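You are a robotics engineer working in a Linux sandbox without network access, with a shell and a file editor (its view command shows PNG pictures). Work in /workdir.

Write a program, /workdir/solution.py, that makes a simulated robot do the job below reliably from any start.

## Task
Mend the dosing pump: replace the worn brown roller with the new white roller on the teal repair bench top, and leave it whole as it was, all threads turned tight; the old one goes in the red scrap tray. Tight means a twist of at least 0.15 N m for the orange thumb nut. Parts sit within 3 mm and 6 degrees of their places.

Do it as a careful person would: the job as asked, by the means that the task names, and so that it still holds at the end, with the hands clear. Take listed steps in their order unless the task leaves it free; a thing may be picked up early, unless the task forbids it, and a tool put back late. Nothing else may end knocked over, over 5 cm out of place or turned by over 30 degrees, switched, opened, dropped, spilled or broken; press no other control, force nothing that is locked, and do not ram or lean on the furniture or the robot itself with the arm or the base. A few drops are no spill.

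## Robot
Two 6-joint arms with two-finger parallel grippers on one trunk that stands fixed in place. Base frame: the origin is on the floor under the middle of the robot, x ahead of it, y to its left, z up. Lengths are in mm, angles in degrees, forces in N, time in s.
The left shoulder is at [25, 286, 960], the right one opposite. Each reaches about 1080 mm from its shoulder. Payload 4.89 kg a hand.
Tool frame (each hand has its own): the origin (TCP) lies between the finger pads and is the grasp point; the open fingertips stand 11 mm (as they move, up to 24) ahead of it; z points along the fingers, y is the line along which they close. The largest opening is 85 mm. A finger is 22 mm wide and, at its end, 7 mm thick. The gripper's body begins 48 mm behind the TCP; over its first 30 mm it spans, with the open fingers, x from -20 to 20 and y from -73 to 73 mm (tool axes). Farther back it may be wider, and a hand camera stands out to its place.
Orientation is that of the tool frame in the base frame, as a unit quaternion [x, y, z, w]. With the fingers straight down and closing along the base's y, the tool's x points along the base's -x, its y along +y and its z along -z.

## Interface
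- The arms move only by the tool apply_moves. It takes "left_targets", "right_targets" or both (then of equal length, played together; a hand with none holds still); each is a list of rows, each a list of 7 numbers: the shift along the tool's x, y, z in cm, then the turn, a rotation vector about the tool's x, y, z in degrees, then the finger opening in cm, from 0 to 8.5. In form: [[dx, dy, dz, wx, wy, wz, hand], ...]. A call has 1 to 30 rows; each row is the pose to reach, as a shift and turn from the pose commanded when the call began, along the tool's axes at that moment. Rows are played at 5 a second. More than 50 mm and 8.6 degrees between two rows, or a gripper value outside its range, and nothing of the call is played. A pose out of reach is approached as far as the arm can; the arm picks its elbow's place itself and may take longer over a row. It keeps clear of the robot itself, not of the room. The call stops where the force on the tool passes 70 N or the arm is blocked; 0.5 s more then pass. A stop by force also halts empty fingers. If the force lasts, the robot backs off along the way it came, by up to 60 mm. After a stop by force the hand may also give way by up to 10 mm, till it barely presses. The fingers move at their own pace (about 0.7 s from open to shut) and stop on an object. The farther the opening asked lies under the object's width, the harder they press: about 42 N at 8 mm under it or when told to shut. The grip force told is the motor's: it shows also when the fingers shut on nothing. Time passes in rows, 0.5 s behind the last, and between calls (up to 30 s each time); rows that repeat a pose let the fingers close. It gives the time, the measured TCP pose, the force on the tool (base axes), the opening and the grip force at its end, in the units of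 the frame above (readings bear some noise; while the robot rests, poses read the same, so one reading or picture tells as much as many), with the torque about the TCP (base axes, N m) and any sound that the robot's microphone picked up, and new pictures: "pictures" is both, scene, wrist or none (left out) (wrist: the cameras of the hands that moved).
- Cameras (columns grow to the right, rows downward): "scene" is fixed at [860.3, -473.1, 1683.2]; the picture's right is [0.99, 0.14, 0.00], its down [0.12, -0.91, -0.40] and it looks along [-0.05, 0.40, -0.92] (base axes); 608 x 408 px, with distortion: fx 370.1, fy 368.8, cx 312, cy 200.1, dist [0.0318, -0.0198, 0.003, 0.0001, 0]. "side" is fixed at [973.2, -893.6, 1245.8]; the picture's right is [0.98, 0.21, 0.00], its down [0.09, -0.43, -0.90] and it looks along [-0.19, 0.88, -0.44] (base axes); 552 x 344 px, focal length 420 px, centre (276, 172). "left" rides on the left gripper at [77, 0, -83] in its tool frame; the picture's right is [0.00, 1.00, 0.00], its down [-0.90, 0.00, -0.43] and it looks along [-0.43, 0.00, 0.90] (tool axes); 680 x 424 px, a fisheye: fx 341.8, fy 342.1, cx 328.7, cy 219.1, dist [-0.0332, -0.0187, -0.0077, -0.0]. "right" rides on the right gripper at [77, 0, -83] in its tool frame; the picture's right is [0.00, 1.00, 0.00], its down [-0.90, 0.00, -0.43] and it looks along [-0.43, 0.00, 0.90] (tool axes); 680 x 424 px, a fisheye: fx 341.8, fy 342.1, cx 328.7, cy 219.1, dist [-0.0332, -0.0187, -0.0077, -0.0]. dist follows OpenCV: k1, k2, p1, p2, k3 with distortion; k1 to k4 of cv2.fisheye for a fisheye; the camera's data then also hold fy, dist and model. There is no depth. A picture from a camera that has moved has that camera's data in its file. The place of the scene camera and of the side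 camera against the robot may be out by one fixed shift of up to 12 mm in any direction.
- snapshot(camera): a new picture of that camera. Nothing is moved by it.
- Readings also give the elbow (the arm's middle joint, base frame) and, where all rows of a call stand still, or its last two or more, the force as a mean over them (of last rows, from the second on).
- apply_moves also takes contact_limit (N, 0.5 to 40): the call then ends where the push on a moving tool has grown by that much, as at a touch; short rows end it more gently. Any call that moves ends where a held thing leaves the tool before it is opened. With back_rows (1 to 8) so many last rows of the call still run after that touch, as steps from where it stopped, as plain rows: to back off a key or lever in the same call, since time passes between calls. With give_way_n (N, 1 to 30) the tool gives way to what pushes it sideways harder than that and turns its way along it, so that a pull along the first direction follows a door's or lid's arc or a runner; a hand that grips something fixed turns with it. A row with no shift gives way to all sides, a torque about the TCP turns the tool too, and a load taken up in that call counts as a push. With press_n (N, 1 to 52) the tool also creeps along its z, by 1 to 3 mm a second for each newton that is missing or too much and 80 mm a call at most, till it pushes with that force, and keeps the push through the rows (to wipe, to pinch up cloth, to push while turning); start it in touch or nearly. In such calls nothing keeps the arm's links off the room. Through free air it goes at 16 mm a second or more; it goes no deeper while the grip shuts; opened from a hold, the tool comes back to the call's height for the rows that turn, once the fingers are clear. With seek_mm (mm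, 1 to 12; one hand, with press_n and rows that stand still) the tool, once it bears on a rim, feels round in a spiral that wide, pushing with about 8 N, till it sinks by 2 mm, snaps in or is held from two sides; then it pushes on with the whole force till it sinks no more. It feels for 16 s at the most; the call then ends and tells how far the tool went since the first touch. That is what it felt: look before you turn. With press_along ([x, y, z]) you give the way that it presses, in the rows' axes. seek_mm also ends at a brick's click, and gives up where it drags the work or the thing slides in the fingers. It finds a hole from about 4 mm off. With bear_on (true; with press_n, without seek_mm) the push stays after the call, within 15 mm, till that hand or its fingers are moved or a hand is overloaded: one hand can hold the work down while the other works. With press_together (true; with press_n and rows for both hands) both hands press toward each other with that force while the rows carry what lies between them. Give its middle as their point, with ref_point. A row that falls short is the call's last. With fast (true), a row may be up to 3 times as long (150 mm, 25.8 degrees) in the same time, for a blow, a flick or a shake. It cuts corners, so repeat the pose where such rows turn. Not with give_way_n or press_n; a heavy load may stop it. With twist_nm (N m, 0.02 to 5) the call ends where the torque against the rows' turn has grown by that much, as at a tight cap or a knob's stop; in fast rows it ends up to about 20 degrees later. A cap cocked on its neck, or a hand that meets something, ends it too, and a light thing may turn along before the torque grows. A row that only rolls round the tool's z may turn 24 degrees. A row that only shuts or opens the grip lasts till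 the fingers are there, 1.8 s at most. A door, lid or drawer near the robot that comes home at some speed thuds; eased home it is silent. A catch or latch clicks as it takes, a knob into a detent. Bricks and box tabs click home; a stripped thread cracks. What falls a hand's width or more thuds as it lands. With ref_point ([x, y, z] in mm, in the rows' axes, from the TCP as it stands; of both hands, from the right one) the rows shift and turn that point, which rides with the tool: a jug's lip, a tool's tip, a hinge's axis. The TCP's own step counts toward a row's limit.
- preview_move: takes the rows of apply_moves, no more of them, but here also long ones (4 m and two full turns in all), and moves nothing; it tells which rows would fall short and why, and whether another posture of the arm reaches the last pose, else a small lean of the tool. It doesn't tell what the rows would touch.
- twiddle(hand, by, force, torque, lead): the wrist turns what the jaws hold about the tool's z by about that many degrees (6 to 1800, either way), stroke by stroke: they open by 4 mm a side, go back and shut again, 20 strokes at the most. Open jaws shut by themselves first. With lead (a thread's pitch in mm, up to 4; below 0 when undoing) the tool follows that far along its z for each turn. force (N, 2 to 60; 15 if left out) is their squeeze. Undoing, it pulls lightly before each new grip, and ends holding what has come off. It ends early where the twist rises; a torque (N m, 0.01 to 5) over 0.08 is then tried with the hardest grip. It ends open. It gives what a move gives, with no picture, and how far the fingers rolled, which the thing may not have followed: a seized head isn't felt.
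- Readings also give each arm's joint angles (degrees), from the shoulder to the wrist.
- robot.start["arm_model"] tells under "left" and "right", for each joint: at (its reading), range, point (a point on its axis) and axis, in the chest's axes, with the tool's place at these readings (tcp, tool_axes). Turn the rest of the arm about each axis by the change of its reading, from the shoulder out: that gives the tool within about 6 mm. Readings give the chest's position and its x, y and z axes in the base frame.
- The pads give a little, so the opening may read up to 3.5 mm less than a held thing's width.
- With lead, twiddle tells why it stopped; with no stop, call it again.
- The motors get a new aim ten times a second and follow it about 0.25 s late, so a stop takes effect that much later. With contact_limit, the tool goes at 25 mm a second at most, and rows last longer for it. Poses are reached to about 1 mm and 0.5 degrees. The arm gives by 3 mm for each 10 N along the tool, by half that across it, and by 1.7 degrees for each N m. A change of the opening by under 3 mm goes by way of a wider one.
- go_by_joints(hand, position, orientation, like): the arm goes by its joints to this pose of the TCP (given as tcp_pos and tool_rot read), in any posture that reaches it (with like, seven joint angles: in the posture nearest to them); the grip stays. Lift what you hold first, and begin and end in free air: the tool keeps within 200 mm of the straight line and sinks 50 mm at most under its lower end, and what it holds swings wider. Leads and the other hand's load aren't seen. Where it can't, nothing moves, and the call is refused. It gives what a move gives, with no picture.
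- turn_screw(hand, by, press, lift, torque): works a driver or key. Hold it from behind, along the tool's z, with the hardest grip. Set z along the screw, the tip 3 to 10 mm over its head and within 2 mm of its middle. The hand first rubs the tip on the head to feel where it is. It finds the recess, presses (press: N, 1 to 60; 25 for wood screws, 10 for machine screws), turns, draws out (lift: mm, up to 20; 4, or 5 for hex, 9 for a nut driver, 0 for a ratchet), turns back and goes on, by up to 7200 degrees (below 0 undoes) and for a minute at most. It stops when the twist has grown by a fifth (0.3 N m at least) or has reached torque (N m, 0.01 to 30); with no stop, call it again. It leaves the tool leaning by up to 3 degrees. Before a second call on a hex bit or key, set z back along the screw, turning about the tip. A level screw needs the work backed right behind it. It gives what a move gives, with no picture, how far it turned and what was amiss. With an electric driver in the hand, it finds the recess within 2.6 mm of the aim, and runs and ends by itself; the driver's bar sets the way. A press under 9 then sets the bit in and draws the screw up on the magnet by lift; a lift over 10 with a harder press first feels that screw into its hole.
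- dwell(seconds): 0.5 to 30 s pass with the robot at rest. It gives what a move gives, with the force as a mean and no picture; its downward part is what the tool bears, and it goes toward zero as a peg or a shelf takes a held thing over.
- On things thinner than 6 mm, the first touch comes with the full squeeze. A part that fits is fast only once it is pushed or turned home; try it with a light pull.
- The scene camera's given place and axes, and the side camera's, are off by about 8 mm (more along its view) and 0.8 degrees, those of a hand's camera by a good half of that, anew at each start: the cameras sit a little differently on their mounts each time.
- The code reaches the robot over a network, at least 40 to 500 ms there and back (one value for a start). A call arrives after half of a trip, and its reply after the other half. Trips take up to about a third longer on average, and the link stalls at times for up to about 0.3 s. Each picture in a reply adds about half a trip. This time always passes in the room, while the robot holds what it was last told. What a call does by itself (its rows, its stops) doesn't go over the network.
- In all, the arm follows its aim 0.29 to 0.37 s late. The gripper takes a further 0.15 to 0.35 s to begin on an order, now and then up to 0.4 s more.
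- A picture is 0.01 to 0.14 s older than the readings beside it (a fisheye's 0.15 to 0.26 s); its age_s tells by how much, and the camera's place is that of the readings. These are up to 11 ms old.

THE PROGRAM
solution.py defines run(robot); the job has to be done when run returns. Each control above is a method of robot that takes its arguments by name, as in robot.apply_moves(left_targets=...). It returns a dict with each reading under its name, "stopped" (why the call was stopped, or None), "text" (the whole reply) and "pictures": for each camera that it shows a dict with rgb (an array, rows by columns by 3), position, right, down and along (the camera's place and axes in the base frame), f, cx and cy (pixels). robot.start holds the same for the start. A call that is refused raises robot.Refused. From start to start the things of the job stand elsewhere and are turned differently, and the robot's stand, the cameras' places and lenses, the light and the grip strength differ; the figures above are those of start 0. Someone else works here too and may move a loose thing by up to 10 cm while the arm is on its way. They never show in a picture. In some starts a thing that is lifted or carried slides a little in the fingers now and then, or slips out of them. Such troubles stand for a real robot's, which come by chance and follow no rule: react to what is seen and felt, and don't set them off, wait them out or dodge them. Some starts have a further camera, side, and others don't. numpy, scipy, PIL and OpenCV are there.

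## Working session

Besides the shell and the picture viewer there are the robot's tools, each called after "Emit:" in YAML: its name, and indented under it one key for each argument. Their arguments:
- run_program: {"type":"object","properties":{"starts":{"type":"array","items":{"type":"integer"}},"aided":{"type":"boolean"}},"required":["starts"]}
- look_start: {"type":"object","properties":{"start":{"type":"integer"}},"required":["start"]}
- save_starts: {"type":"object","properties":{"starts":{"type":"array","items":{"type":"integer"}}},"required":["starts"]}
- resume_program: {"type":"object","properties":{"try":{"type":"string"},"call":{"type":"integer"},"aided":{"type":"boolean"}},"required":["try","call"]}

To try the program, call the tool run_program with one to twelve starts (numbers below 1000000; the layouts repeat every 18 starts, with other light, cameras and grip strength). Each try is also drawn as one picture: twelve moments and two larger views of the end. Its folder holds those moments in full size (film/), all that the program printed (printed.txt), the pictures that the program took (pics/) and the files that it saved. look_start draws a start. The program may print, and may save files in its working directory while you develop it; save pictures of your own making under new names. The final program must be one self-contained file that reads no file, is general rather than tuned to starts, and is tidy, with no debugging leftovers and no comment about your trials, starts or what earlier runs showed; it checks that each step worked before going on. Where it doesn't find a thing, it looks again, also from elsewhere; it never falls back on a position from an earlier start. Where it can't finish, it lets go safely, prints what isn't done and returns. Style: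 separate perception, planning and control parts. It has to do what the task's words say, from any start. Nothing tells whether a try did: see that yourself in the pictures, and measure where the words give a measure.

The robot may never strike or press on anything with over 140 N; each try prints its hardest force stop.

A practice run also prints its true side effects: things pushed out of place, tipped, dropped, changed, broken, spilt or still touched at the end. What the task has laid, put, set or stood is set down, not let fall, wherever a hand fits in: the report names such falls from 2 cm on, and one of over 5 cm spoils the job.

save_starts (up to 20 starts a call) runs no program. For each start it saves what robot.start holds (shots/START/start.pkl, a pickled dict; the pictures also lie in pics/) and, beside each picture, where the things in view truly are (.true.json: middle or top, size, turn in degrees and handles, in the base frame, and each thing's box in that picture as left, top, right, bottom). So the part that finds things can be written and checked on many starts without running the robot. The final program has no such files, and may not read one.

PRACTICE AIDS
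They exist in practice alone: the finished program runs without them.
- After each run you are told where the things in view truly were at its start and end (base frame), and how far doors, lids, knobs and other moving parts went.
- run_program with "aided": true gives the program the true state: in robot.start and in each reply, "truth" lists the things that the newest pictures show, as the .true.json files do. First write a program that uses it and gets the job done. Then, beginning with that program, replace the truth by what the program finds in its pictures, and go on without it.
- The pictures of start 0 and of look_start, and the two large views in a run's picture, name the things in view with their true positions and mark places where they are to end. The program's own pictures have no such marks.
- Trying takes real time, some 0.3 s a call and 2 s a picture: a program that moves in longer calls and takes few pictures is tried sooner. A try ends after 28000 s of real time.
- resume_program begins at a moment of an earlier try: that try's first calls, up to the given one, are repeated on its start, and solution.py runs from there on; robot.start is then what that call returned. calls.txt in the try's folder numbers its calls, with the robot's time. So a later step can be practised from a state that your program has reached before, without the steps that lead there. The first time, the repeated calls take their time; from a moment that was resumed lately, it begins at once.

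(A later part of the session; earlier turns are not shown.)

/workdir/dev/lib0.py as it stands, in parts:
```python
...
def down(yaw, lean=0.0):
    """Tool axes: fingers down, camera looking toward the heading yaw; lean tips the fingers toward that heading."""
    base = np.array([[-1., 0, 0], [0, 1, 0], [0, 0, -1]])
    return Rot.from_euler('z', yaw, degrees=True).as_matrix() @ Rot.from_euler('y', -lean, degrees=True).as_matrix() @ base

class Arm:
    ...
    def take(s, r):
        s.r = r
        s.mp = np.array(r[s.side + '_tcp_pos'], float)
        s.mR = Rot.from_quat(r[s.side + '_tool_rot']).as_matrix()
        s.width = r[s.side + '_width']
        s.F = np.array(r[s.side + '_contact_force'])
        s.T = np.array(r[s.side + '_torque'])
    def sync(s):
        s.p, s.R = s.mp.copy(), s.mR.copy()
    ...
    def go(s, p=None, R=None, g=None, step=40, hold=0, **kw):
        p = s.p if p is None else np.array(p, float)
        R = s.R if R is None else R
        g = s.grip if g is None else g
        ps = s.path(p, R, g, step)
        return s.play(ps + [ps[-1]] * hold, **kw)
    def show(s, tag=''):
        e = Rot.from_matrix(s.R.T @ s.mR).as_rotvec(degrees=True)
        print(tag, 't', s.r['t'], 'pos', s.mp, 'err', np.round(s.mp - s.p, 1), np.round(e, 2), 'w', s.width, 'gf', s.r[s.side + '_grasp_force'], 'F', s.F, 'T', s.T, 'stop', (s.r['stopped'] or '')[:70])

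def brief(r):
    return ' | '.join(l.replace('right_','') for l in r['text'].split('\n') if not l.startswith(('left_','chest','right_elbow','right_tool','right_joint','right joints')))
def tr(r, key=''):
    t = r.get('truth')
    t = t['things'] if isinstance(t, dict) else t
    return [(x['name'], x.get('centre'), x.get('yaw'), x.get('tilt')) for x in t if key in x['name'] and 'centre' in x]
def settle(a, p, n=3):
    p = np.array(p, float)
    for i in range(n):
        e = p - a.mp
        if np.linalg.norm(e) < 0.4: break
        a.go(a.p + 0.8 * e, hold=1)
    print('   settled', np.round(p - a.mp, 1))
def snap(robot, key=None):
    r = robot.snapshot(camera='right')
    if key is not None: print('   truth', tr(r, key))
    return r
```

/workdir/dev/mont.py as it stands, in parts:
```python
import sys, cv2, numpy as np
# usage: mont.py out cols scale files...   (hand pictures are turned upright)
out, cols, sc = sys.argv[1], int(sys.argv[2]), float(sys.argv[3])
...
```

View /workdir/dev/m1.png

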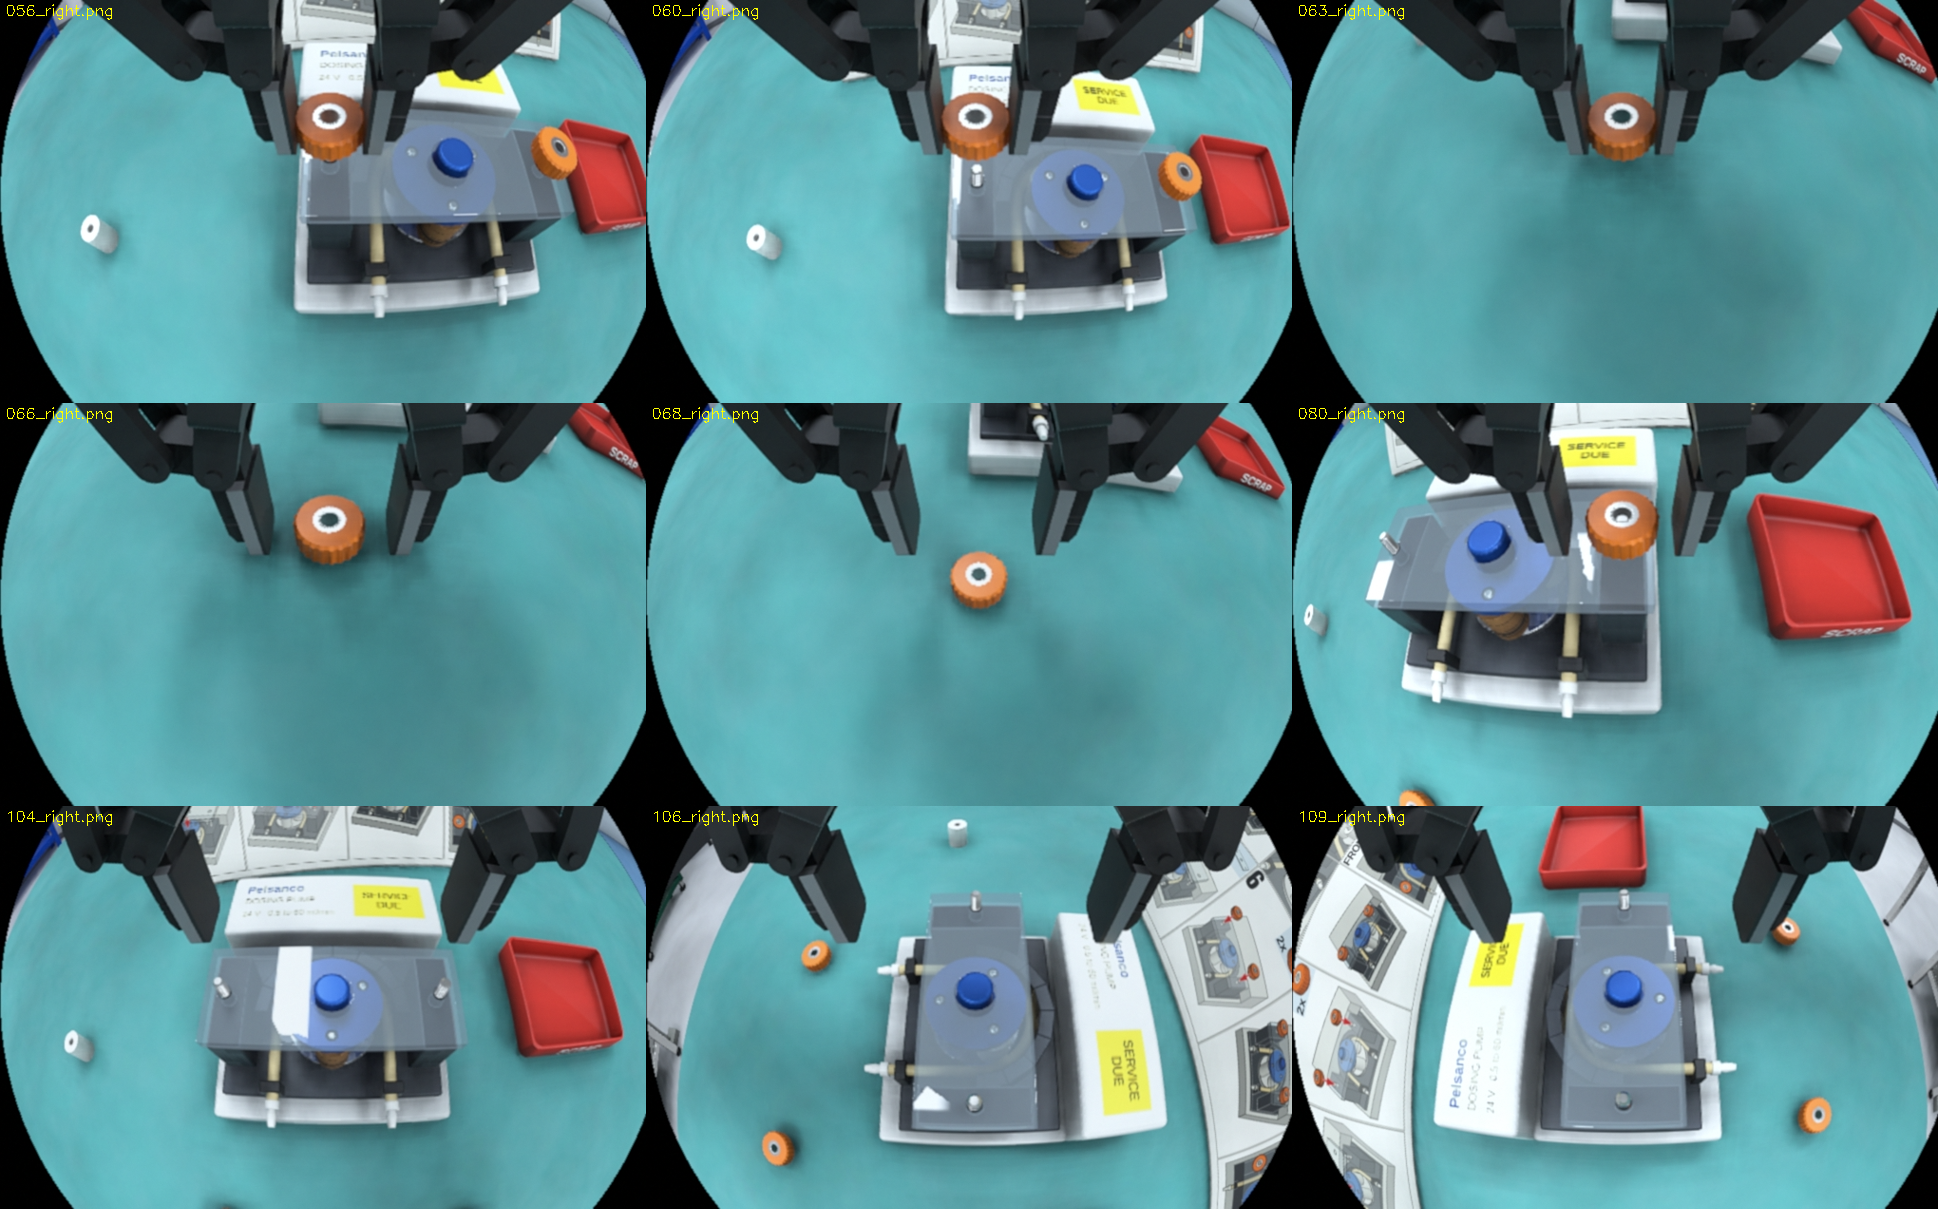

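```bash
cd /workdir; cat >> dev/lib0.py <<'E'

def roll(a, deg, dz=0.0, g=None, step=24, pre=0, post=0, **kw):
    g = a.grip if g is None else g
    n = int(np.ceil(abs(deg) / step))
    rows = [[0,0,0,0,0,0,g/10]] * pre + [[0,0,dz*k/n/10,0,0,deg*k/n,g/10] for k in range(1,n+1)]
    rows += [rows[-1]] * post
    t0 = time.time(); s0 = a.r['t']
    r = a.robot.apply_moves(right_targets=rows, **kw); a.take(r)
    a.p = a.p + a.R[:,2]*dz; a.R = a.R @ Rot.from_euler('z', deg, degrees=True).as_matrix(); a.grip = g
    if r['stopped']: a.sync()
    a.show(f"roll {deg:.0f} sim {r['t']-s0:.1f} real {time.time()-t0:.1f} J7 {r['right_joint angles'][-1]}")
    return r
def grip(a, g, **kw):
    t0 = time.time(); s0 = a.r['t']
    r = a.go(g=g, **kw)
    a.show(f"grip {g:.0f} sim {r['t']-s0:.1f} real {time.time()-t0:.1f}")
E
cat dev/lib0.py > solution.py; cat >> solution.py <<'E'

def run(robot):
    print('wall', time.time() % 10000)
    a = Arm(robot, 'right')
    n = np.array([846.4,-111.1,839])
    t0 = time.time()
    a.go(n + [0,0,40], down(45), g=38, hold=1); a.show(); print('real', time.time()-t0)
    try:
        roll(a, 168 - a.r['right_joint angles'][-1], step=70, post=1, fast=True)
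    except robot.Refused as e:
        print('refused', e)
        roll(a, 168 - a.r['right_joint angles'][-1])
    a.go(n, step=20, hold=1); a.show(); settle(a, n)
    for i in range(8):
        grip(a, 18 if i == 0 else 22)
        if i == 0:
            for k in range(4): roll(a, -84, dz=-84/360)
        elif i % 2:
            roll(a, -336, dz=-336/360)
        else:
            roll(a, -336, dz=-336/360, give_way_n=2)
        snap(robot, 'nut')
        if i >= 3:
            p = a.p.copy()
            a.go(p + [0,0,2], hold=1); a.show('pull')
            if a.F[2] > -2: break
            a.go(p)
        grip(a, 34)
        roll(a, 168 - a.r['right_joint angles'][-1])
    a.go(a.p + [0,0,15], step=3, contact_limit=5); a.show('lift'); snap(robot, 'nut')
    print('wall', time.time() % 10000)
E
```

```text
(no output)
```

Emit:
run_program:
  starts: [0,1]
  aided: true

```text
start 0: the program ran to its end; ended at 88 s after 52 calls; force stops 0; side effects: pm nut0 is still touched; picture: runs/005_start0/film.png
truly, at the start (base frame, mm): white roller middle [714.0, -9.0, 753.0], turned -55.0 degrees; white roller middle [904.0, -156.0, 786.0], turned -45.0 degrees; blue rotor disc middle [886.0, -151.0, 809.0], turned -45.0 degrees; clear pump cover middle [886.0, -151.0, 810.0], turned -45.0 degrees; orange thumb nut middle [846.0, -111.0, 822.0], turned -45.0 degrees; orange thumb nut middle [926.0, -190.0, 822.0], turned -45.0 degrees; worn brown roller middle [873.0, -164.0, 786.0], turned -45.0 degrees; scrap top [1056.0, -278.0, 744.0], turned -45.0 degrees
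truly, at the end (base frame, mm): white roller middle [714.0, -9.0, 753.0], turned -55.0 degrees; white roller middle [904.0, -156.0, 786.0], turned -45.0 degrees; white roller middle [881.0, -132.0, 786.0], turned -45.0 degrees; blue rotor disc middle [886.0, -151.0, 809.0], turned -45.0 degrees; clear pump cover middle [886.0, -151.0, 810.0], turned -45.0 degrees; orange thumb nut middle [847.0, -111.0, 846.0], turned 146.0 degrees; orange thumb nut middle [926.0, -190.0, 822.0], turned -45.0 degrees; worn brown roller middle [873.0, -164.0, 786.0], turned -45.0 degrees; scrap top [1056.0, -278.0, 744.0], turned -45.0 degrees; dosing pump middle [903.0, -134.0, 783.0], turned -45.0 degrees; leaflet middle [1080.0, 38.0, 873.0], turned -38.0 degrees; red scrap tray middle [1056.0, -278.0, 753.0], turned -45.0 degrees
-111.3  844.6] err [0.4 0.  0.7] [0.11 0.   0.17] w 26.0 gf 15.5 F [-0.6  0.2 -0.5] T [ 0.   -0.01 -0.04] stop 
   truth [('orange thumb nut', [846.0, -111.0, 827.0], -166.0, 0), ('orange thumb nut', [926.0, -190.0, 822.0], -45.0, 0)]
pull t 61.6 pos [ 846.2 -111.3  844.6] err [ 0.4  0.  -1.3] [ 0.11 -0.11  0.17] w 26.0 gf 15.2 F [ 0.2  0.9 -4.5] T [-0.03 -0.03  0.02] stop 
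grip 34 sim 1.5 real 3.2 t 64.0 pos [ 846.2 -111.3  844.6] err [0.4 0.  0.7] [0.11 0.   0.17] w 34.2 gf 0.1 F [ 0.3 -0.2 -0.8] T [0.01 0.02 0.02] stop 
roll 336 sim 3.5 real 3.5 J7 168.2 t 67.5 pos [ 846.4 -111.6  844. ] err [ 0.6 -0.3  0.1] [-0.09 -0.14  0.16] w 34.2 gf 0.1 F [ 0.  -0.2  0.1] T [ 0.01  0.04 -0.01] stop 
grip 22 sim 1.5 real 5.5 t 69.0 pos [ 846.4 -111.5  844. ] err [ 0.6 -0.2  0.1] [-0.09 -0.14  0.16] w 25.6 gf 12.4 F [-0.6  0.1  1.1] T [-0.01  0.03  0.04] stop 
roll -336 sim 3.5 real 21.2 J7 -168.3 t 72.5 pos [ 846.5 -111.3  844.9] err [0.7 0.  0.1] [-0.11 -0.23 -0.17] w 25.6 gf 12.4 F [ 0.6  0.  -2.3] T [ 0.02  0.01 -0.02] stop 
   truth [('orange thumb nut', [846.0, -111.0, 828.0], 170.0, 0), ('orange thumb nut', [926.0, -190.0, 822.0], -45.0, 0)]
pull t 73.6 pos [ 846.5 -111.3  844.9] err [ 0.7  0.  -1.9] [ 0.   -0.23 -0.06] w 25.6 gf 11.7 F [-0.1 -0.5 -4.7] T [0.08 0.   0.01] stop 
grip 34 sim 1.3 real 3.0 t 75.8 pos [ 846.4 -111.3  845. ] err [0.6 0.  0.2] [-0.    0.11  0.06] w 33.9 gf 0.0 F [ 0.2 -0.4  0.1] T [-0.02  0.01  0.01] stop 
roll 336 sim 3.7 real 3.4 J7 168.0 t 79.5 pos [ 846.5 -111.4  844.7] err [ 0.7 -0.1 -0.1] [ 0.05 -0.22  0.06] w 33.9 gf 0.1 F [ 0.5 -0.2 -0.2] T [ 0.    0.   -0.02] stop 
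grip 22 sim 1.3 real 4.7 t 80.8 pos [ 846.5 -111.3  844.8] err [ 0.7  0.  -0. ] [ 0.14 -0.09  0.06] w 24.8 gf 9.2 F [-0.1  0.9 -1. ] T [0.07 0.   0.01] stop 
roll -336 sim 4.0 real 25.1 J7 -167.9 t 84.8 pos [ 846.5 -111.5  845.6] err [ 0.7 -0.2 -0.2] [-0.11 -0.23  0.07] w 24.8 gf 9.4 F [ 0.2  0.6 -0.8] T [-0.03  0.01  0.02] stop 
   truth [('orange thumb nut', [846.0, -112.0, 828.0], 146.0, 0), ('orange thumb nut', [926.0, -190.0, 822.0], -45.0, 0)]
pull t 86.0 pos [ 846.8 -111.4  847.5] err [ 1.  -0.1 -0.3] [-0.11 -0.23  0.3 ] w 24.8 gf 10.3 F [0.  1.  0.4] T [ 0.01 -0.02  0.01] stop 
lift t 87.7 pos [ 846.5 -111.4  862.9] err [ 0.7 -0.1  0.1] [-0.11 -0.23  0.3 ] w 24.8 gf 9.7 F [-0.4 -0.1  0.9] T [0.01 0.   0.01] stop 
   truth [('orange thumb nut', [847.0, -111.0, 846.0], 146.0, 0), ('orange thumb nut', [926.0, -190.0, 822.0], -45.0, 0)]
wall 9445.539833307266

start 1: the program ran to its end; ended at 100 s after 52 calls; force stops 0; side effects: pm nut0 is still touched; picture: runs/005_start1/film.png
truly, at the start (base frame, mm): white roller middle [841.0, 35.0, 753.0], turned 56.0 degrees; white roller middle [881.0, -132.0, 786.0], turned -45.0 degrees; blue rotor disc middle [886.0, -151.0, 809.0], turned -45.0 degrees; clear pump cover middle [886.0, -151.0, 810.0], turned -45.0 degrees; orange thumb nut middle [846.0, -111.0, 822.0], turned -45.0 degrees; orange thumb nut middle [926.0, -190.0, 822.0], turned -45.0 degrees; worn brown roller middle [873.0, -164.0, 786.0], turned -45.0 degrees; scrap top [1056.0, -278.0, 744.0], turned -45.0 degrees
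truly, at the end (base frame, mm): white roller middle [841.0, 35.0, 753.0], turned 56.0 degrees; white roller middle [904.0, -156.0, 786.0], turned -45.0 degrees; white roller middle [881.0, -132.0, 786.0], turned -45.0 degrees; blue rotor disc middle [886.0, -151.0, 809.0], turned -45.0 degrees; clear pump cover middle [886.0, -151.0, 810.0], turned -45.0 degrees; orange thumb nut middle [846.0, -111.0, 846.0], turned 145.0 degrees; orange thumb nut middle [926.0, -190.0, 822.0], turned -45.0 degrees; worn brown roller middle [873.0, -164.0, 786.0], turned -45.0 degrees; scrap top [1056.0, -278.0, 744.0], turned -45.0 degrees; dosing pump middle [903.0, -134.0, 783.0], turned -45.0 degrees; red scrap tray middle [1056.0, -278.0, 753.0], turned -45.0 degrees; leaflet middle [1173.0, -10.0, 873.0], turned -30.0 degrees
43. ] err [ 1.2 -0.5 -0.3] [ 0.23 -0.11  0.07] w 25.6 gf 9.3 F [-0.4  0.  -0.2] T [0.02 0.   0.01] stop 
   truth [('orange thumb nut', [846.0, -111.0, 827.0], -167.0, 0), ('orange thumb nut', [926.0, -190.0, 822.0], -45.0, 0)]
pull t 70.7 pos [ 846.9 -111.1  843.1] err [ 1.2 -0.5 -2.2] [ 0.23 -0.11  0.19] w 25.6 gf 9.1 F [ 0.8  0.7 -4.7] T [ 0.02 -0.05  0.01] stop 
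grip 34 sim 1.5 real 3.9 t 73.3 pos [ 846.9 -111.1  843.1] err [ 1.2 -0.5 -0.2] [ 0.23 -0.11  0.19] w 34.0 gf 0.0 F [-0.4 -0.5  0.6] T [0.01 0.   0.01] stop 
roll 336 sim 3.8 real 3.5 J7 168.1 t 77.1 pos [ 846.7 -111.   843.6] err [ 1.  -0.4  0.3] [ 0.02 -0.11  0.16] w 34.0 gf 0.1 F [ 0.  -0.3 -0.5] T [-0.01  0.    0.  ] stop 
grip 22 sim 1.5 real 4.1 t 78.6 pos [ 846.8 -111.2  843.3] err [ 1.1 -0.6 -0. ] [-0.09 -0.14  0.16] w 25.8 gf 9.8 F [ 0.2 -0.5  0.6] T [0.01 0.02 0.04] stop 
roll -336 sim 3.7 real 17.9 J7 -168.3 t 82.3 pos [ 846.5 -111.3  844.2] err [ 0.8 -0.7 -0.1] [ 0.   -0.11 -0.17] w 25.8 gf 9.5 F [ 4.3  1.4 -0.3] T [ 0.02  0.   -0.03] stop 
   truth [('orange thumb nut', [846.0, -111.0, 828.0], 169.0, 0), ('orange thumb nut', [926.0, -190.0, 822.0], -45.0, 0)]
pull t 83.9 pos [ 846.5 -111.3  844.2] err [ 0.8 -0.7 -2.1] [ 0.12 -0.23 -0.06] w 25.8 gf 9.2 F [ 0.4 -0.5 -2. ] T [ 0.05 -0.04  0.05] stop 
grip 34 sim 1.5 real 4.1 t 86.5 pos [ 845.7 -110.8  843.7] err [ 0.  -0.2 -0.6] [ 0.11 -0.11  0.06] w 34.4 gf 0.1 F [ 0.6  0.1 -0.3] T [ 0.03 -0.01  0.  ] stop 
roll 336 sim 3.7 real 3.5 J7 167.9 t 90.2 pos [ 847.  -111.6  843.9] err [ 1.3 -1.  -0.4] [ 0.02 -0.11  0.16] w 34.4 gf 0.0 F [ 0.4 -0.7 -0.5] T [0.   0.01 0.02] stop 
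grip 22 sim 1.5 real 4.3 t 91.7 pos [ 846.7 -111.   843.9] err [ 1.  -0.4 -0.4] [ 0.02 -0.11 -0.09] w 24.7 gf 7.4 F [-0.7  0.9  0.3] T [ 0.02 -0.02  0.04] stop 
roll -336 sim 4.4 real 22.0 J7 -168.2 t 96.1 pos [ 846.5 -111.4  845.3] err [ 0.8 -0.8  0.1] [ 0.11  0.23 -0.06] w 24.7 gf 6.9 F [0.  0.3 0.2] T [-0.01 -0.02  0.  ] stop 
   truth [('orange thumb nut', [846.0, -111.0, 829.0], 145.0, 0), ('orange thumb nut', [926.0, -190.0, 822.0], -45.0, 0)]
pull t 97.7 pos [ 846.5 -111.2  846.7] err [ 0.8 -0.6 -0.5] [-0.    0.11  0.06] w 24.7 gf 7.3 F [0.2 0.2 0.9] T [-0.01 -0.03  0.02] stop 
lift t 99.6 pos [ 846.3 -111.4  862.2] err [ 0.6 -0.8 -0. ] [-0.    0.23  0.06] w 24.7 gf 7.3 F [-0.7  1.   0.5] T [-0.02  0.01 -0.01] stop 
   truth [('orange thumb nut', [846.0, -111.0, 846.0], 145.0, 0), ('orange thumb nut', [926.0, -190.0, 822.0], -45.0, 0)]
wall 9455.458344221115
```

```bash
cd /workdir; ls runs; cut -c1-230 runs/005*/printed.txt | head -34; grep wall runs/00[56]*/printed.txt
```

```text
002_start0
003_start0
004_start0
005_start0
005_start1
wall 9117.97334933281
 t 3.3 pos [ 846.  -110.3  877.6] err [-0.4  0.8 -1.4] [ 0.04 -0.11  0.33] w 38.5 gf 0.1 F [ 0.3  0.2 -0.2] T [-0.01 -0.01  0.  ] stop 
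real 3.071577548980713
refused row 1 steps farther than a row can; nothing moved
roll 200 sim 2.5 real 2.3 J7 167.6 t 5.8 pos [ 847.  -111.5  879.2] err [ 0.6 -0.4  0.2] [0.09 0.14 0.1 ] w 38.0 gf 0.1 F [ 0.1 -0.3  0.6] T [ 0.01 -0.02 -0.02] stop 
 t 7.1 pos [ 846.3 -111.5  838.9] err [-0.1 -0.4 -0.1] [ 0.09  0.14 -0.12] w 38.1 gf 0.0 F [0.9 0.7 0.8] T [ 0.   -0.07  0.01] stop 
   settled [0.2 0.2 0.1]
grip 18 sim 1.9 real 6.5 t 12.3 pos [ 846.2 -111.2  840.4] err [0.4 0.1 1.2] [-0.02  0.11 -0.12] w 25.0 gf 25.1 F [-0.6 -0.2  1.7] T [0.1  0.01 0.05] stop 
roll -84 sim 1.5 real 8.4 J7 83.5 t 13.8 pos [ 846.4 -111.3  840.6] err [0.6 0.  1.1] [-0.09  0.07 -0.01] w 25.0 gf 24.6 F [ 1.7 -0.4  1.9] T [ 0.02  0.02 -0.03] stop 
roll -84 sim 1.4 real 7.8 J7 -0.3 t 15.2 pos [ 846.6 -111.1  840.9] err [0.8 0.2 1.2] [-0.11 -0.01  0.07] w 25.0 gf 24.9 F [-0.2  0.3  1.8] T [ 0.02  0.04 -0.01] stop 
roll -84 sim 1.5 real 9.7 J7 -84.3 t 16.7 pos [ 846.3 -110.9  840.7] err [0.5 0.4 0.8] [-0.09  0.08  0.05] w 25.0 gf 25.3 F [-1.2  0.8  3.6] T [-0.09 -0.09 -0.01] stop 
roll -84 sim 1.5 real 8.6 J7 -168.4 t 18.2 pos [ 846.1 -111.1  840.9] err [0.3 0.2 0.7] [-0.11 -0.12  0.01] w 25.0 gf 25.0 F [1.1 1.3 2.1] T [-0.01  0.   -0.02] stop 
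   truth [('orange thumb nut', [846.0, -111.0, 823.0], -69.0, 0), ('orange thumb nut', [926.0, -190.0, 822.0], -45.0, 0)]
grip 34 sim 1.2 real 3.8 t 19.4 pos [ 846.  -111.4  840.1] err [ 0.2 -0.1 -0.1] [ 0.   -0.11 -0.1 ] w 33.8 gf 0.0 F [ 0.4 -0.2 -0.1] T [-0.01 -0.03  0.  ] stop 
roll 336 sim 3.8 real 4.1 J7 168.1 t 23.2 pos [ 846.  -111.5  840.5] err [ 0.2 -0.2  0.3] [ 0.    0.   -0.04] w 33.8 gf 0.0 F [0.  0.1 0.3] T [-0.01 -0.05  0.01] stop 
grip 22 sim 1.3 real 4.1 t 24.5 pos [ 845.9 -111.3  840.5] err [0.1 0.  0.3] [ 0.    0.   -0.04] w 26.0 gf 16.1 F [-0.4  0.3  0.9] T [-0.01 -0.02  0.01] stop 
roll -336 sim 3.5 real 24.0 J7 -167.9 t 28.0 pos [ 845.9 -111.4  841.5] err [ 0.1 -0.1  0.4] [-0.11 -0.11 -0.14] w 26.0 gf 15.7 F [-1.1  2.5  1. ] T [-0.02 -0.02 -0.02] stop 
   truth [('orange thumb nut', [846.0, -111.0, 824.0], -93.0, 0), ('orange thumb nut', [926.0, -190.0, 822.0], -45.0, 0)]
grip 34 sim 1.4 real 3.9 t 29.4 pos [ 846.  -111.5  841.1] err [ 0.2 -0.2 -0. ] [-0.11 -0.11 -0.14] w 33.9 gf 0.0 F [-0.2 -0.5  0.1] T [-0.01  0.02  0.03] stop 
roll 336 sim 3.6 real 3.6 J7 168.1 t 33.0 pos [ 845.9 -111.7  841.6] err [ 0.1 -0.4  0.5] [-0.11 -0.02  0.06] w 33.9 gf 0.1 F [-0.3  0.3  0.4] T [ 0.01  0.   -0.01] stop 
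grip 22 sim 1.2 real 5.1 t 34.2 pos [ 845.9 -111.6  841.7] err [ 0.1 -0.3  0.6] [-0.14  0.09  0.06] w 25.4 gf 12.1 F [ 0.2 -0.1  0.3] T [ 0.01 -0.01  0.  ] stop 
roll -336 sim 4.1 real 26.0 J7 -168.1 t 38.3 pos [ 845.8 -111.2  842.3] err [-0.   0.1  0.3] [-0.11 -0.11 -0.04] w 25.4 gf 12.4 F [ 0.   0.  -0.2] T [-0.04  0.   -0.01] stop 
   truth [('orange thumb nut', [846.0, -111.0, 825.0], -117.0, 0), ('orange thumb nut', [926.0, -190.0, 822.0], -45.0, 0)]
grip 34 sim 1.4 real 4.3 t 39.7 pos [ 845.9 -111.1  842.4] err [0.1 0.2 0.4] [-0.11 -0.11 -0.04] w 33.6 gf 0.2 F [ 0.7  0.4 -0.5] T [0.   0.02 0.01] stop 
roll 336 sim 3.4 real 2.9 J7 168.3 t 43.1 pos [ 846.9 -110.8  841.9] err [ 1.1  0.5 -0.1] [ 0.02 -0.11  0.29] w 33.6 gf 0.1 F [-0.5 -0.9  0. ] T [0.04 0.01 0.03] stop 
grip 22 sim 1.5 real 4.7 t 44.6 pos [ 846.8 -110.9  841.8] err [ 1.   0.4 -0.2] [ 0.14 -0.09 -0.19] w 24.9 gf 10.5 F [ 0.2 -0.7  0.2] T [0.04 0.02 0.05] stop 
roll -336 sim 3.5 real 21.3 J7 -168.0 t 48.1 pos [ 846.6 -111.2  842.6] err [ 0.8  0.1 -0.4] [-0.11 -0.   -0.04] w 24.9 gf 9.9 F [ 0.3  0.  -0.6] T [-0.01  0.01 -0.05] stop 
   truth [('orange thumb nut', [846.0, -111.0, 826.0], -142.0, 0), ('orange thumb nut', [926.0, -190.0, 822.0], -45.0, 0)]
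pull t 49.3 pos [ 846.6 -111.2  842.6] err [ 0.8  0.1 -2.4] [-0.11 -0.    0.07] w 24.9 gf 9.7 F [ 0.8  0.4 -4.2] T [-0.01  0.01  0.01] stop 
grip 34 sim 1.3 real 4.7 t 51.5 pos [ 846.7 -111.2  842.7] err [ 0.9  0.1 -0.3] [-0.11 -0.    0.07] w 34.1 gf 0.0 F [ 0.1 -0.2  0.2] T [-0.02 -0.03 -0.01] stop 
roll 336 sim 3.5 real 3.2 J7 168.0 t 55.0 pos [ 846.3 -111.3  843.4] err [0.5 0.  0.4] [ 0.14 -0.09  0.16] w 34.1 gf 0.1 F [-0.5 -0.4 -0.5] T [ 0.02  0.   -0.03] stop 
grip 22 sim 1.4 real 3.9 t 56.4 pos [ 846.3 -111.3  843.5] err [0.5 0.  0.5] [ 0.14 -0.09  0.03] w 26.0 gf 15.6 F [0.2 0.3 0. ] T [0. 0. 0.] stop 
roll -336 sim 4.1 real 26.7 J7 -168.0 t 60.5 pos [ 846.2 -111.3  844.6] err [0.4 0.  0.7] [0.11 0.   0.17] w 26.0 gf 15.5 F [-0.6  0.2 -0.5] T [ 0.   -0.01 -0.04] stop 
   truth [('orange thumb nut', [846.0, -111.0, 827.0], -166.0, 0), ('orange thumb nut', [926.0, -190.0, 822.0], -45.0, 0)]
runs/005_start0/printed.txt:wall 9117.97334933281
runs/005_start0/printed.txt:wall 9445.539833307266
runs/005_start1/printed.txt:wall 9118.157487392426
runs/005_start1/printed.txt:wall 9455.458344221115
```

```bash
cd /workdir; cat > dev/exp6.py <<'E'

class Log:
    pass
def shot(robot, tag, key=None):
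    r = robot.snapshot(camera='right')
    t = r['truth']; t = t['things'] if isinstance(t, dict) else t
    SHOTS.append(dict(tag=tag, pic=r['pictures']['right'], truth=t, p=A[0].mp.copy(), R=A[0].mR.copy(), w=A[0].width))
    if key is not None: print('   truth', tag, tr(r, key))
    return t
SHOTS=[]; A=[]
def pos(t, name, near):
    c = [np.array(x.get('centre', x.get('top')), float) for x in t if x['name'] == name]
    return min(c, key=lambda q: np.linalg.norm(q[:2] - near[:2]))
def at(p, z): return np.array([p[0], p[1], z], float)
def J7(a): return a.r['right_joint angles'][-1]
def turn_to(a, yaw):
    cur = np.degrees(np.arctan2(-a.R[1,0], -a.R[0,0]))
    d = -((yaw - cur + 180) % 360 - 180)
    if J7(a) + d > 172: d -= 360
    if J7(a) + d < -172: d += 360
    if abs(d) > 9: roll(a, d)
def undo(a, robot, n):
    a.go(at(n, 880), g=38); roll(a, 168 - J7(a))
    a.go(at(n, 840), step=20, hold=1); settle(a, at(n, 840))
    for i in range(9):
        a.go(g=18 if i == 0 else 20)
        roll(a, -336, dz=-336/360)
        if i >= 5:
            p = a.p.copy()
            r = a.go(p + [0,0,14], step=2.5, contact_limit=4); a.show('pull')
            if not r['stopped']: break
            a.go(p)
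        roll(a, 168 - J7(a), g=34, pre=1)
    a.go(at(n, 875), g=0)
def put(a, robot, P, ztop, zlow, g, tag, key, R=None):
    a.go(at(P, a.p[2]), R); a.go(at(P, ztop), hold=1); shot(robot, tag + '_held', key)
    a.go(at(P, zlow), step=1.5, contact_limit=3); a.show('set')
    a.go(g=g); a.go(a.p + [0,0,30], step=15); shot(robot, tag + '_parked30', key)
    a.go(a.p + [0,0,40]); shot(robot, tag + '_parked70')
    a.go(at(P, 880))
def insert(a, robot, P, z0, z1, tag, key):
    a.go(at(P, a.p[2])); a.go(at(P, z0), step=15, hold=1); settle(a, at(P, z0)); shot(robot, tag + '_over', key)
    r = a.go(at(a.p, z1 - 3), step=1.5, contact_limit=5); a.show(tag + ' insert'); shot(robot, tag + '_touch', key)
    if a.mp[2] > z1 + 1.5:
        t0 = time.time()
        r = robot.apply_moves(right_targets=[[0,0,0,0,0,0,a.grip/10]]*3, press_n=8, seek_mm=4); a.take(r); a.sync(); print(brief(r), time.time()-t0)
        shot(robot, tag + '_seek', key)
def do_up(a, robot):
    roll(a, -168 - J7(a))
    for i in range(10):
        r = roll(a, 168 - J7(a), dz=336/360, twist_nm=0.12, pre=1 if i else 0, g=18)
        shot(robot, 'screw', 'nut')
        if r['stopped']:
            print(brief(r)); break
        if i == 0:
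            p = a.p.copy()
            r = a.go(p + [0,0,4], step=1.5, contact_limit=4); a.show('pull')
            a.go(p)
        roll(a, -168 - J7(a), g=34, pre=1)
    a.go(g=0)
    if J7(a) > 100:
        roll(a, -100, g=34, pre=1); a.go(g=0)
    for k in range(8):
        r = roll(a, 3, step=1.5, post=2)
        if abs(a.T[2]) > 0.25: break
    a.go(g=40); a.go(at(a.p, 880), step=15); shot(robot, 'nut_done', 'nut')

def run(robot):
    try: job(robot)
    finally: pickle.dump(SHOTS, open(f'shots_{int(robot.start["right_tcp_pos"][0])}_{int(time.time())%100000}.pkl', 'wb'))
def job(robot):
    T0 = time.time(); print('wall', T0 % 10000)
    a = Arm(robot, 'right'); A.append(a)
    t = robot.start['truth']; t = t['things'] if isinstance(t, dict) else t
    c = pos(t, 'blue rotor disc', a.p) + [0, .3, 0]
    u = np.array([.7071, -.7071, 0]); v = np.array([.7071, .7071, 0])
    a.go(at(c - 40*v, 980), down(45), hold=1); shot(robot, 'pump_high')
    for y in (45, 135, -45, -135):
        a.go(at(c, 885)); turn_to(a, y); a.go(at(c, 885), down(y), hold=1); shot(robot, 'pump')
    N = [c - 56*u, c + 56*u]
    PN = [c - 130*v - 10*u, c - 130*v + 70*u]; PC = c - 205*v + 60*u; PD = c - 130*v + 145*u
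    for n, P in zip(N, PN):
        undo(a, robot, n); turn_to(a, 45); shot(robot, 'nut_lifted', 'nut')
        put(a, robot, P, 776, 755, 45, 'nut', 'nut', down(45))
    print('nuts off', time.time() - T0)
    a.go(at(c, 885), down(45), hold=1); shot(robot, 'nonuts')
    turn_to(a, -45); a.go(at(c, 860), down(-45), g=72, hold=1); shot(robot, 'cover_pre')
    a.go(at(c, 826.5), step=15, hold=1); settle(a, at(c, 826.5)); shot(robot, 'cover_pre2'); grip(a, 0); shot(robot, 'cover_grip', 'cover')
    a.go(a.p + [0,0,30], step=3, contact_limit=8); a.show('cover up'); shot(robot, 'cover_lifted', '')
    put(a, robot, PC, 775, 750, 72, 'cover', 'cover')
    turn_to(a, 45); a.go(at(PC, 830), down(45), hold=1); shot(robot, 'cover_side'); a.go(at(PC, 880))
    a.go(at(c, 885), down(45), hold=1, g=40); shot(robot, 'nocover')
    a.go(at(c, 855), hold=1); shot(robot, 'disc_pre')
    a.go(at(c, 831), step=15, hold=1); settle(a, at(c, 831)); shot(robot, 'disc_pre2'); grip(a, 0); shot(robot, 'disc_grip', 'disc')
    a.go(a.p + [0,0,35], step=3, contact_limit=8); a.show('disc up'); shot(robot, 'disc_lifted', '')
    put(a, robot, PD, 785, 760, 40, 'disc', 'disc')
    a.go(at(c, 885), down(45), hold=1, g=34); shot(robot, 'nodisc')
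    w = c - 19*v
    a.go(at(w, 850), hold=1); shot(robot, 'worn_pre')
    L = down(45, 22); G = at(w, 790) - 16*L[:,2]
    a.go(G + [0,0,30], L, hold=1); shot(robot, 'worn_pre2')
    a.go(G, step=4, contact_limit=5); a.show('at worn'); settle(a, G); grip(a, 0); shot(robot, 'worn_grip', 'roller')
    a.go(a.p + [0,0,45], step=3, contact_limit=8); a.show('worn up'); t = shot(robot, 'worn_lifted', 'roller')
    S = pos(t, 'scrap', c); d = S - [60,-420,0]; d[2] = 0; d /= np.linalg.norm(d)
    L = down(np.degrees(np.arctan2(d[1], d[0])), 22); G = at(S - 15*d, 761) - 16*L[:,2]
    a.go(at(c - 50*v + 100*u, 860), L); a.go(G + [0,0,45], hold=1); a.show('over tray'); shot(robot, 'tray_over', 'worn')
    a.go(G + [0,0,10]); a.go(G - [0,0,8], step=1.5, contact_limit=3); a.show('tray set'); a.go(g=32)
    a.go(a.p + [0,0,45] - 20*d, step=15); shot(robot, 'tray_done', 'worn'); a.go(at(c - 50*v + 100*u, 880))
    a.go(at(c, 885), down(45), hold=1, g=40); t = shot(robot, 'noworn')
    a.go(at(w, 850), hold=1); shot(robot, 'pin')
    a.go(at(c, 885))
    print('stripped', time.time() - T0)
    r = robot.snapshot(camera='scene'); t = r['truth']; t = t['things'] if isinstance(t, dict) else t
    W = [np.array(x['centre']) for x in t if x['name'] == 'white roller' and x['centre'][2] < 770][0]
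    a.go(at(W, 880)); a.go(at(W, 815), hold=1); t = shot(robot, 'white_pre', 'white'); W = pos(t, 'white roller', W)
    a.go(at(W, 795)); a.go(at(W, 774), step=15, hold=1); settle(a, at(W, 774)); shot(robot, 'white_pre2'); grip(a, 0); shot(robot, 'white_grip', 'white')
    a.go(at(W, 865), step=20); shot(robot, 'white_lifted', 'white')
    insert(a, robot, w, 843, 807, 'white', 'white')
    a.go(g=32); a.go(at(w, 850), step=15); shot(robot, 'white_in', 'white'); a.go(at(c, 885), hold=1); shot(robot, 'white_in2')
    for name, P, zg, g0, z0, z1, yaw in (('blue rotor disc', PD, 772, 40, 842, 831, 45), ('clear pump cover', PC, 761.5, 72, 852, 826.5, -45)):
        a.go(at(P, 880), g=g0); turn_to(a, yaw); a.go(at(P, 815), down(yaw), hold=1); t = shot(robot, name + '_pre', name); P = pos(t, name, P)
        a.go(at(P, zg), step=15, hold=1); settle(a, at(P, zg)); grip(a, 0); shot(robot, name + '_regrip', name)
        a.go(at(P, 865), step=20)
        insert(a, robot, c, z0, z1, name, name)
        a.go(g=g0); a.go(at(c, 885), step=15, hold=1); shot(robot, name + '_in', name)
    print('cover on', time.time() - T0)
    for n, P in zip(N, PN):
        a.go(at(P, 880), g=45); turn_to(a, -135 - 20); a.go(at(P, 805), hold=1); t = shot(robot, 'nut_pre', 'nut'); P = pos(t, 'orange thumb nut', P)
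        a.go(at(P, 766), step=15, hold=1); settle(a, at(P, 766)); grip(a, 0); shot(robot, 'nut_regrip', 'nut')
        a.go(at(P, 870), step=20)
        insert(a, robot, n, 857, 846, 'nut', 'nut')
        do_up(a, robot)
    turn_to(a, 45); a.go(at(c, 885), down(45), hold=1); shot(robot, 'end', '')
    print('end', time.time() - T0)
E
cat dev/lib0.py dev/exp6.py > solution.py; python3 -m pyflakes solution.py 2>/dev/null | head
```

```text
(no output)
```

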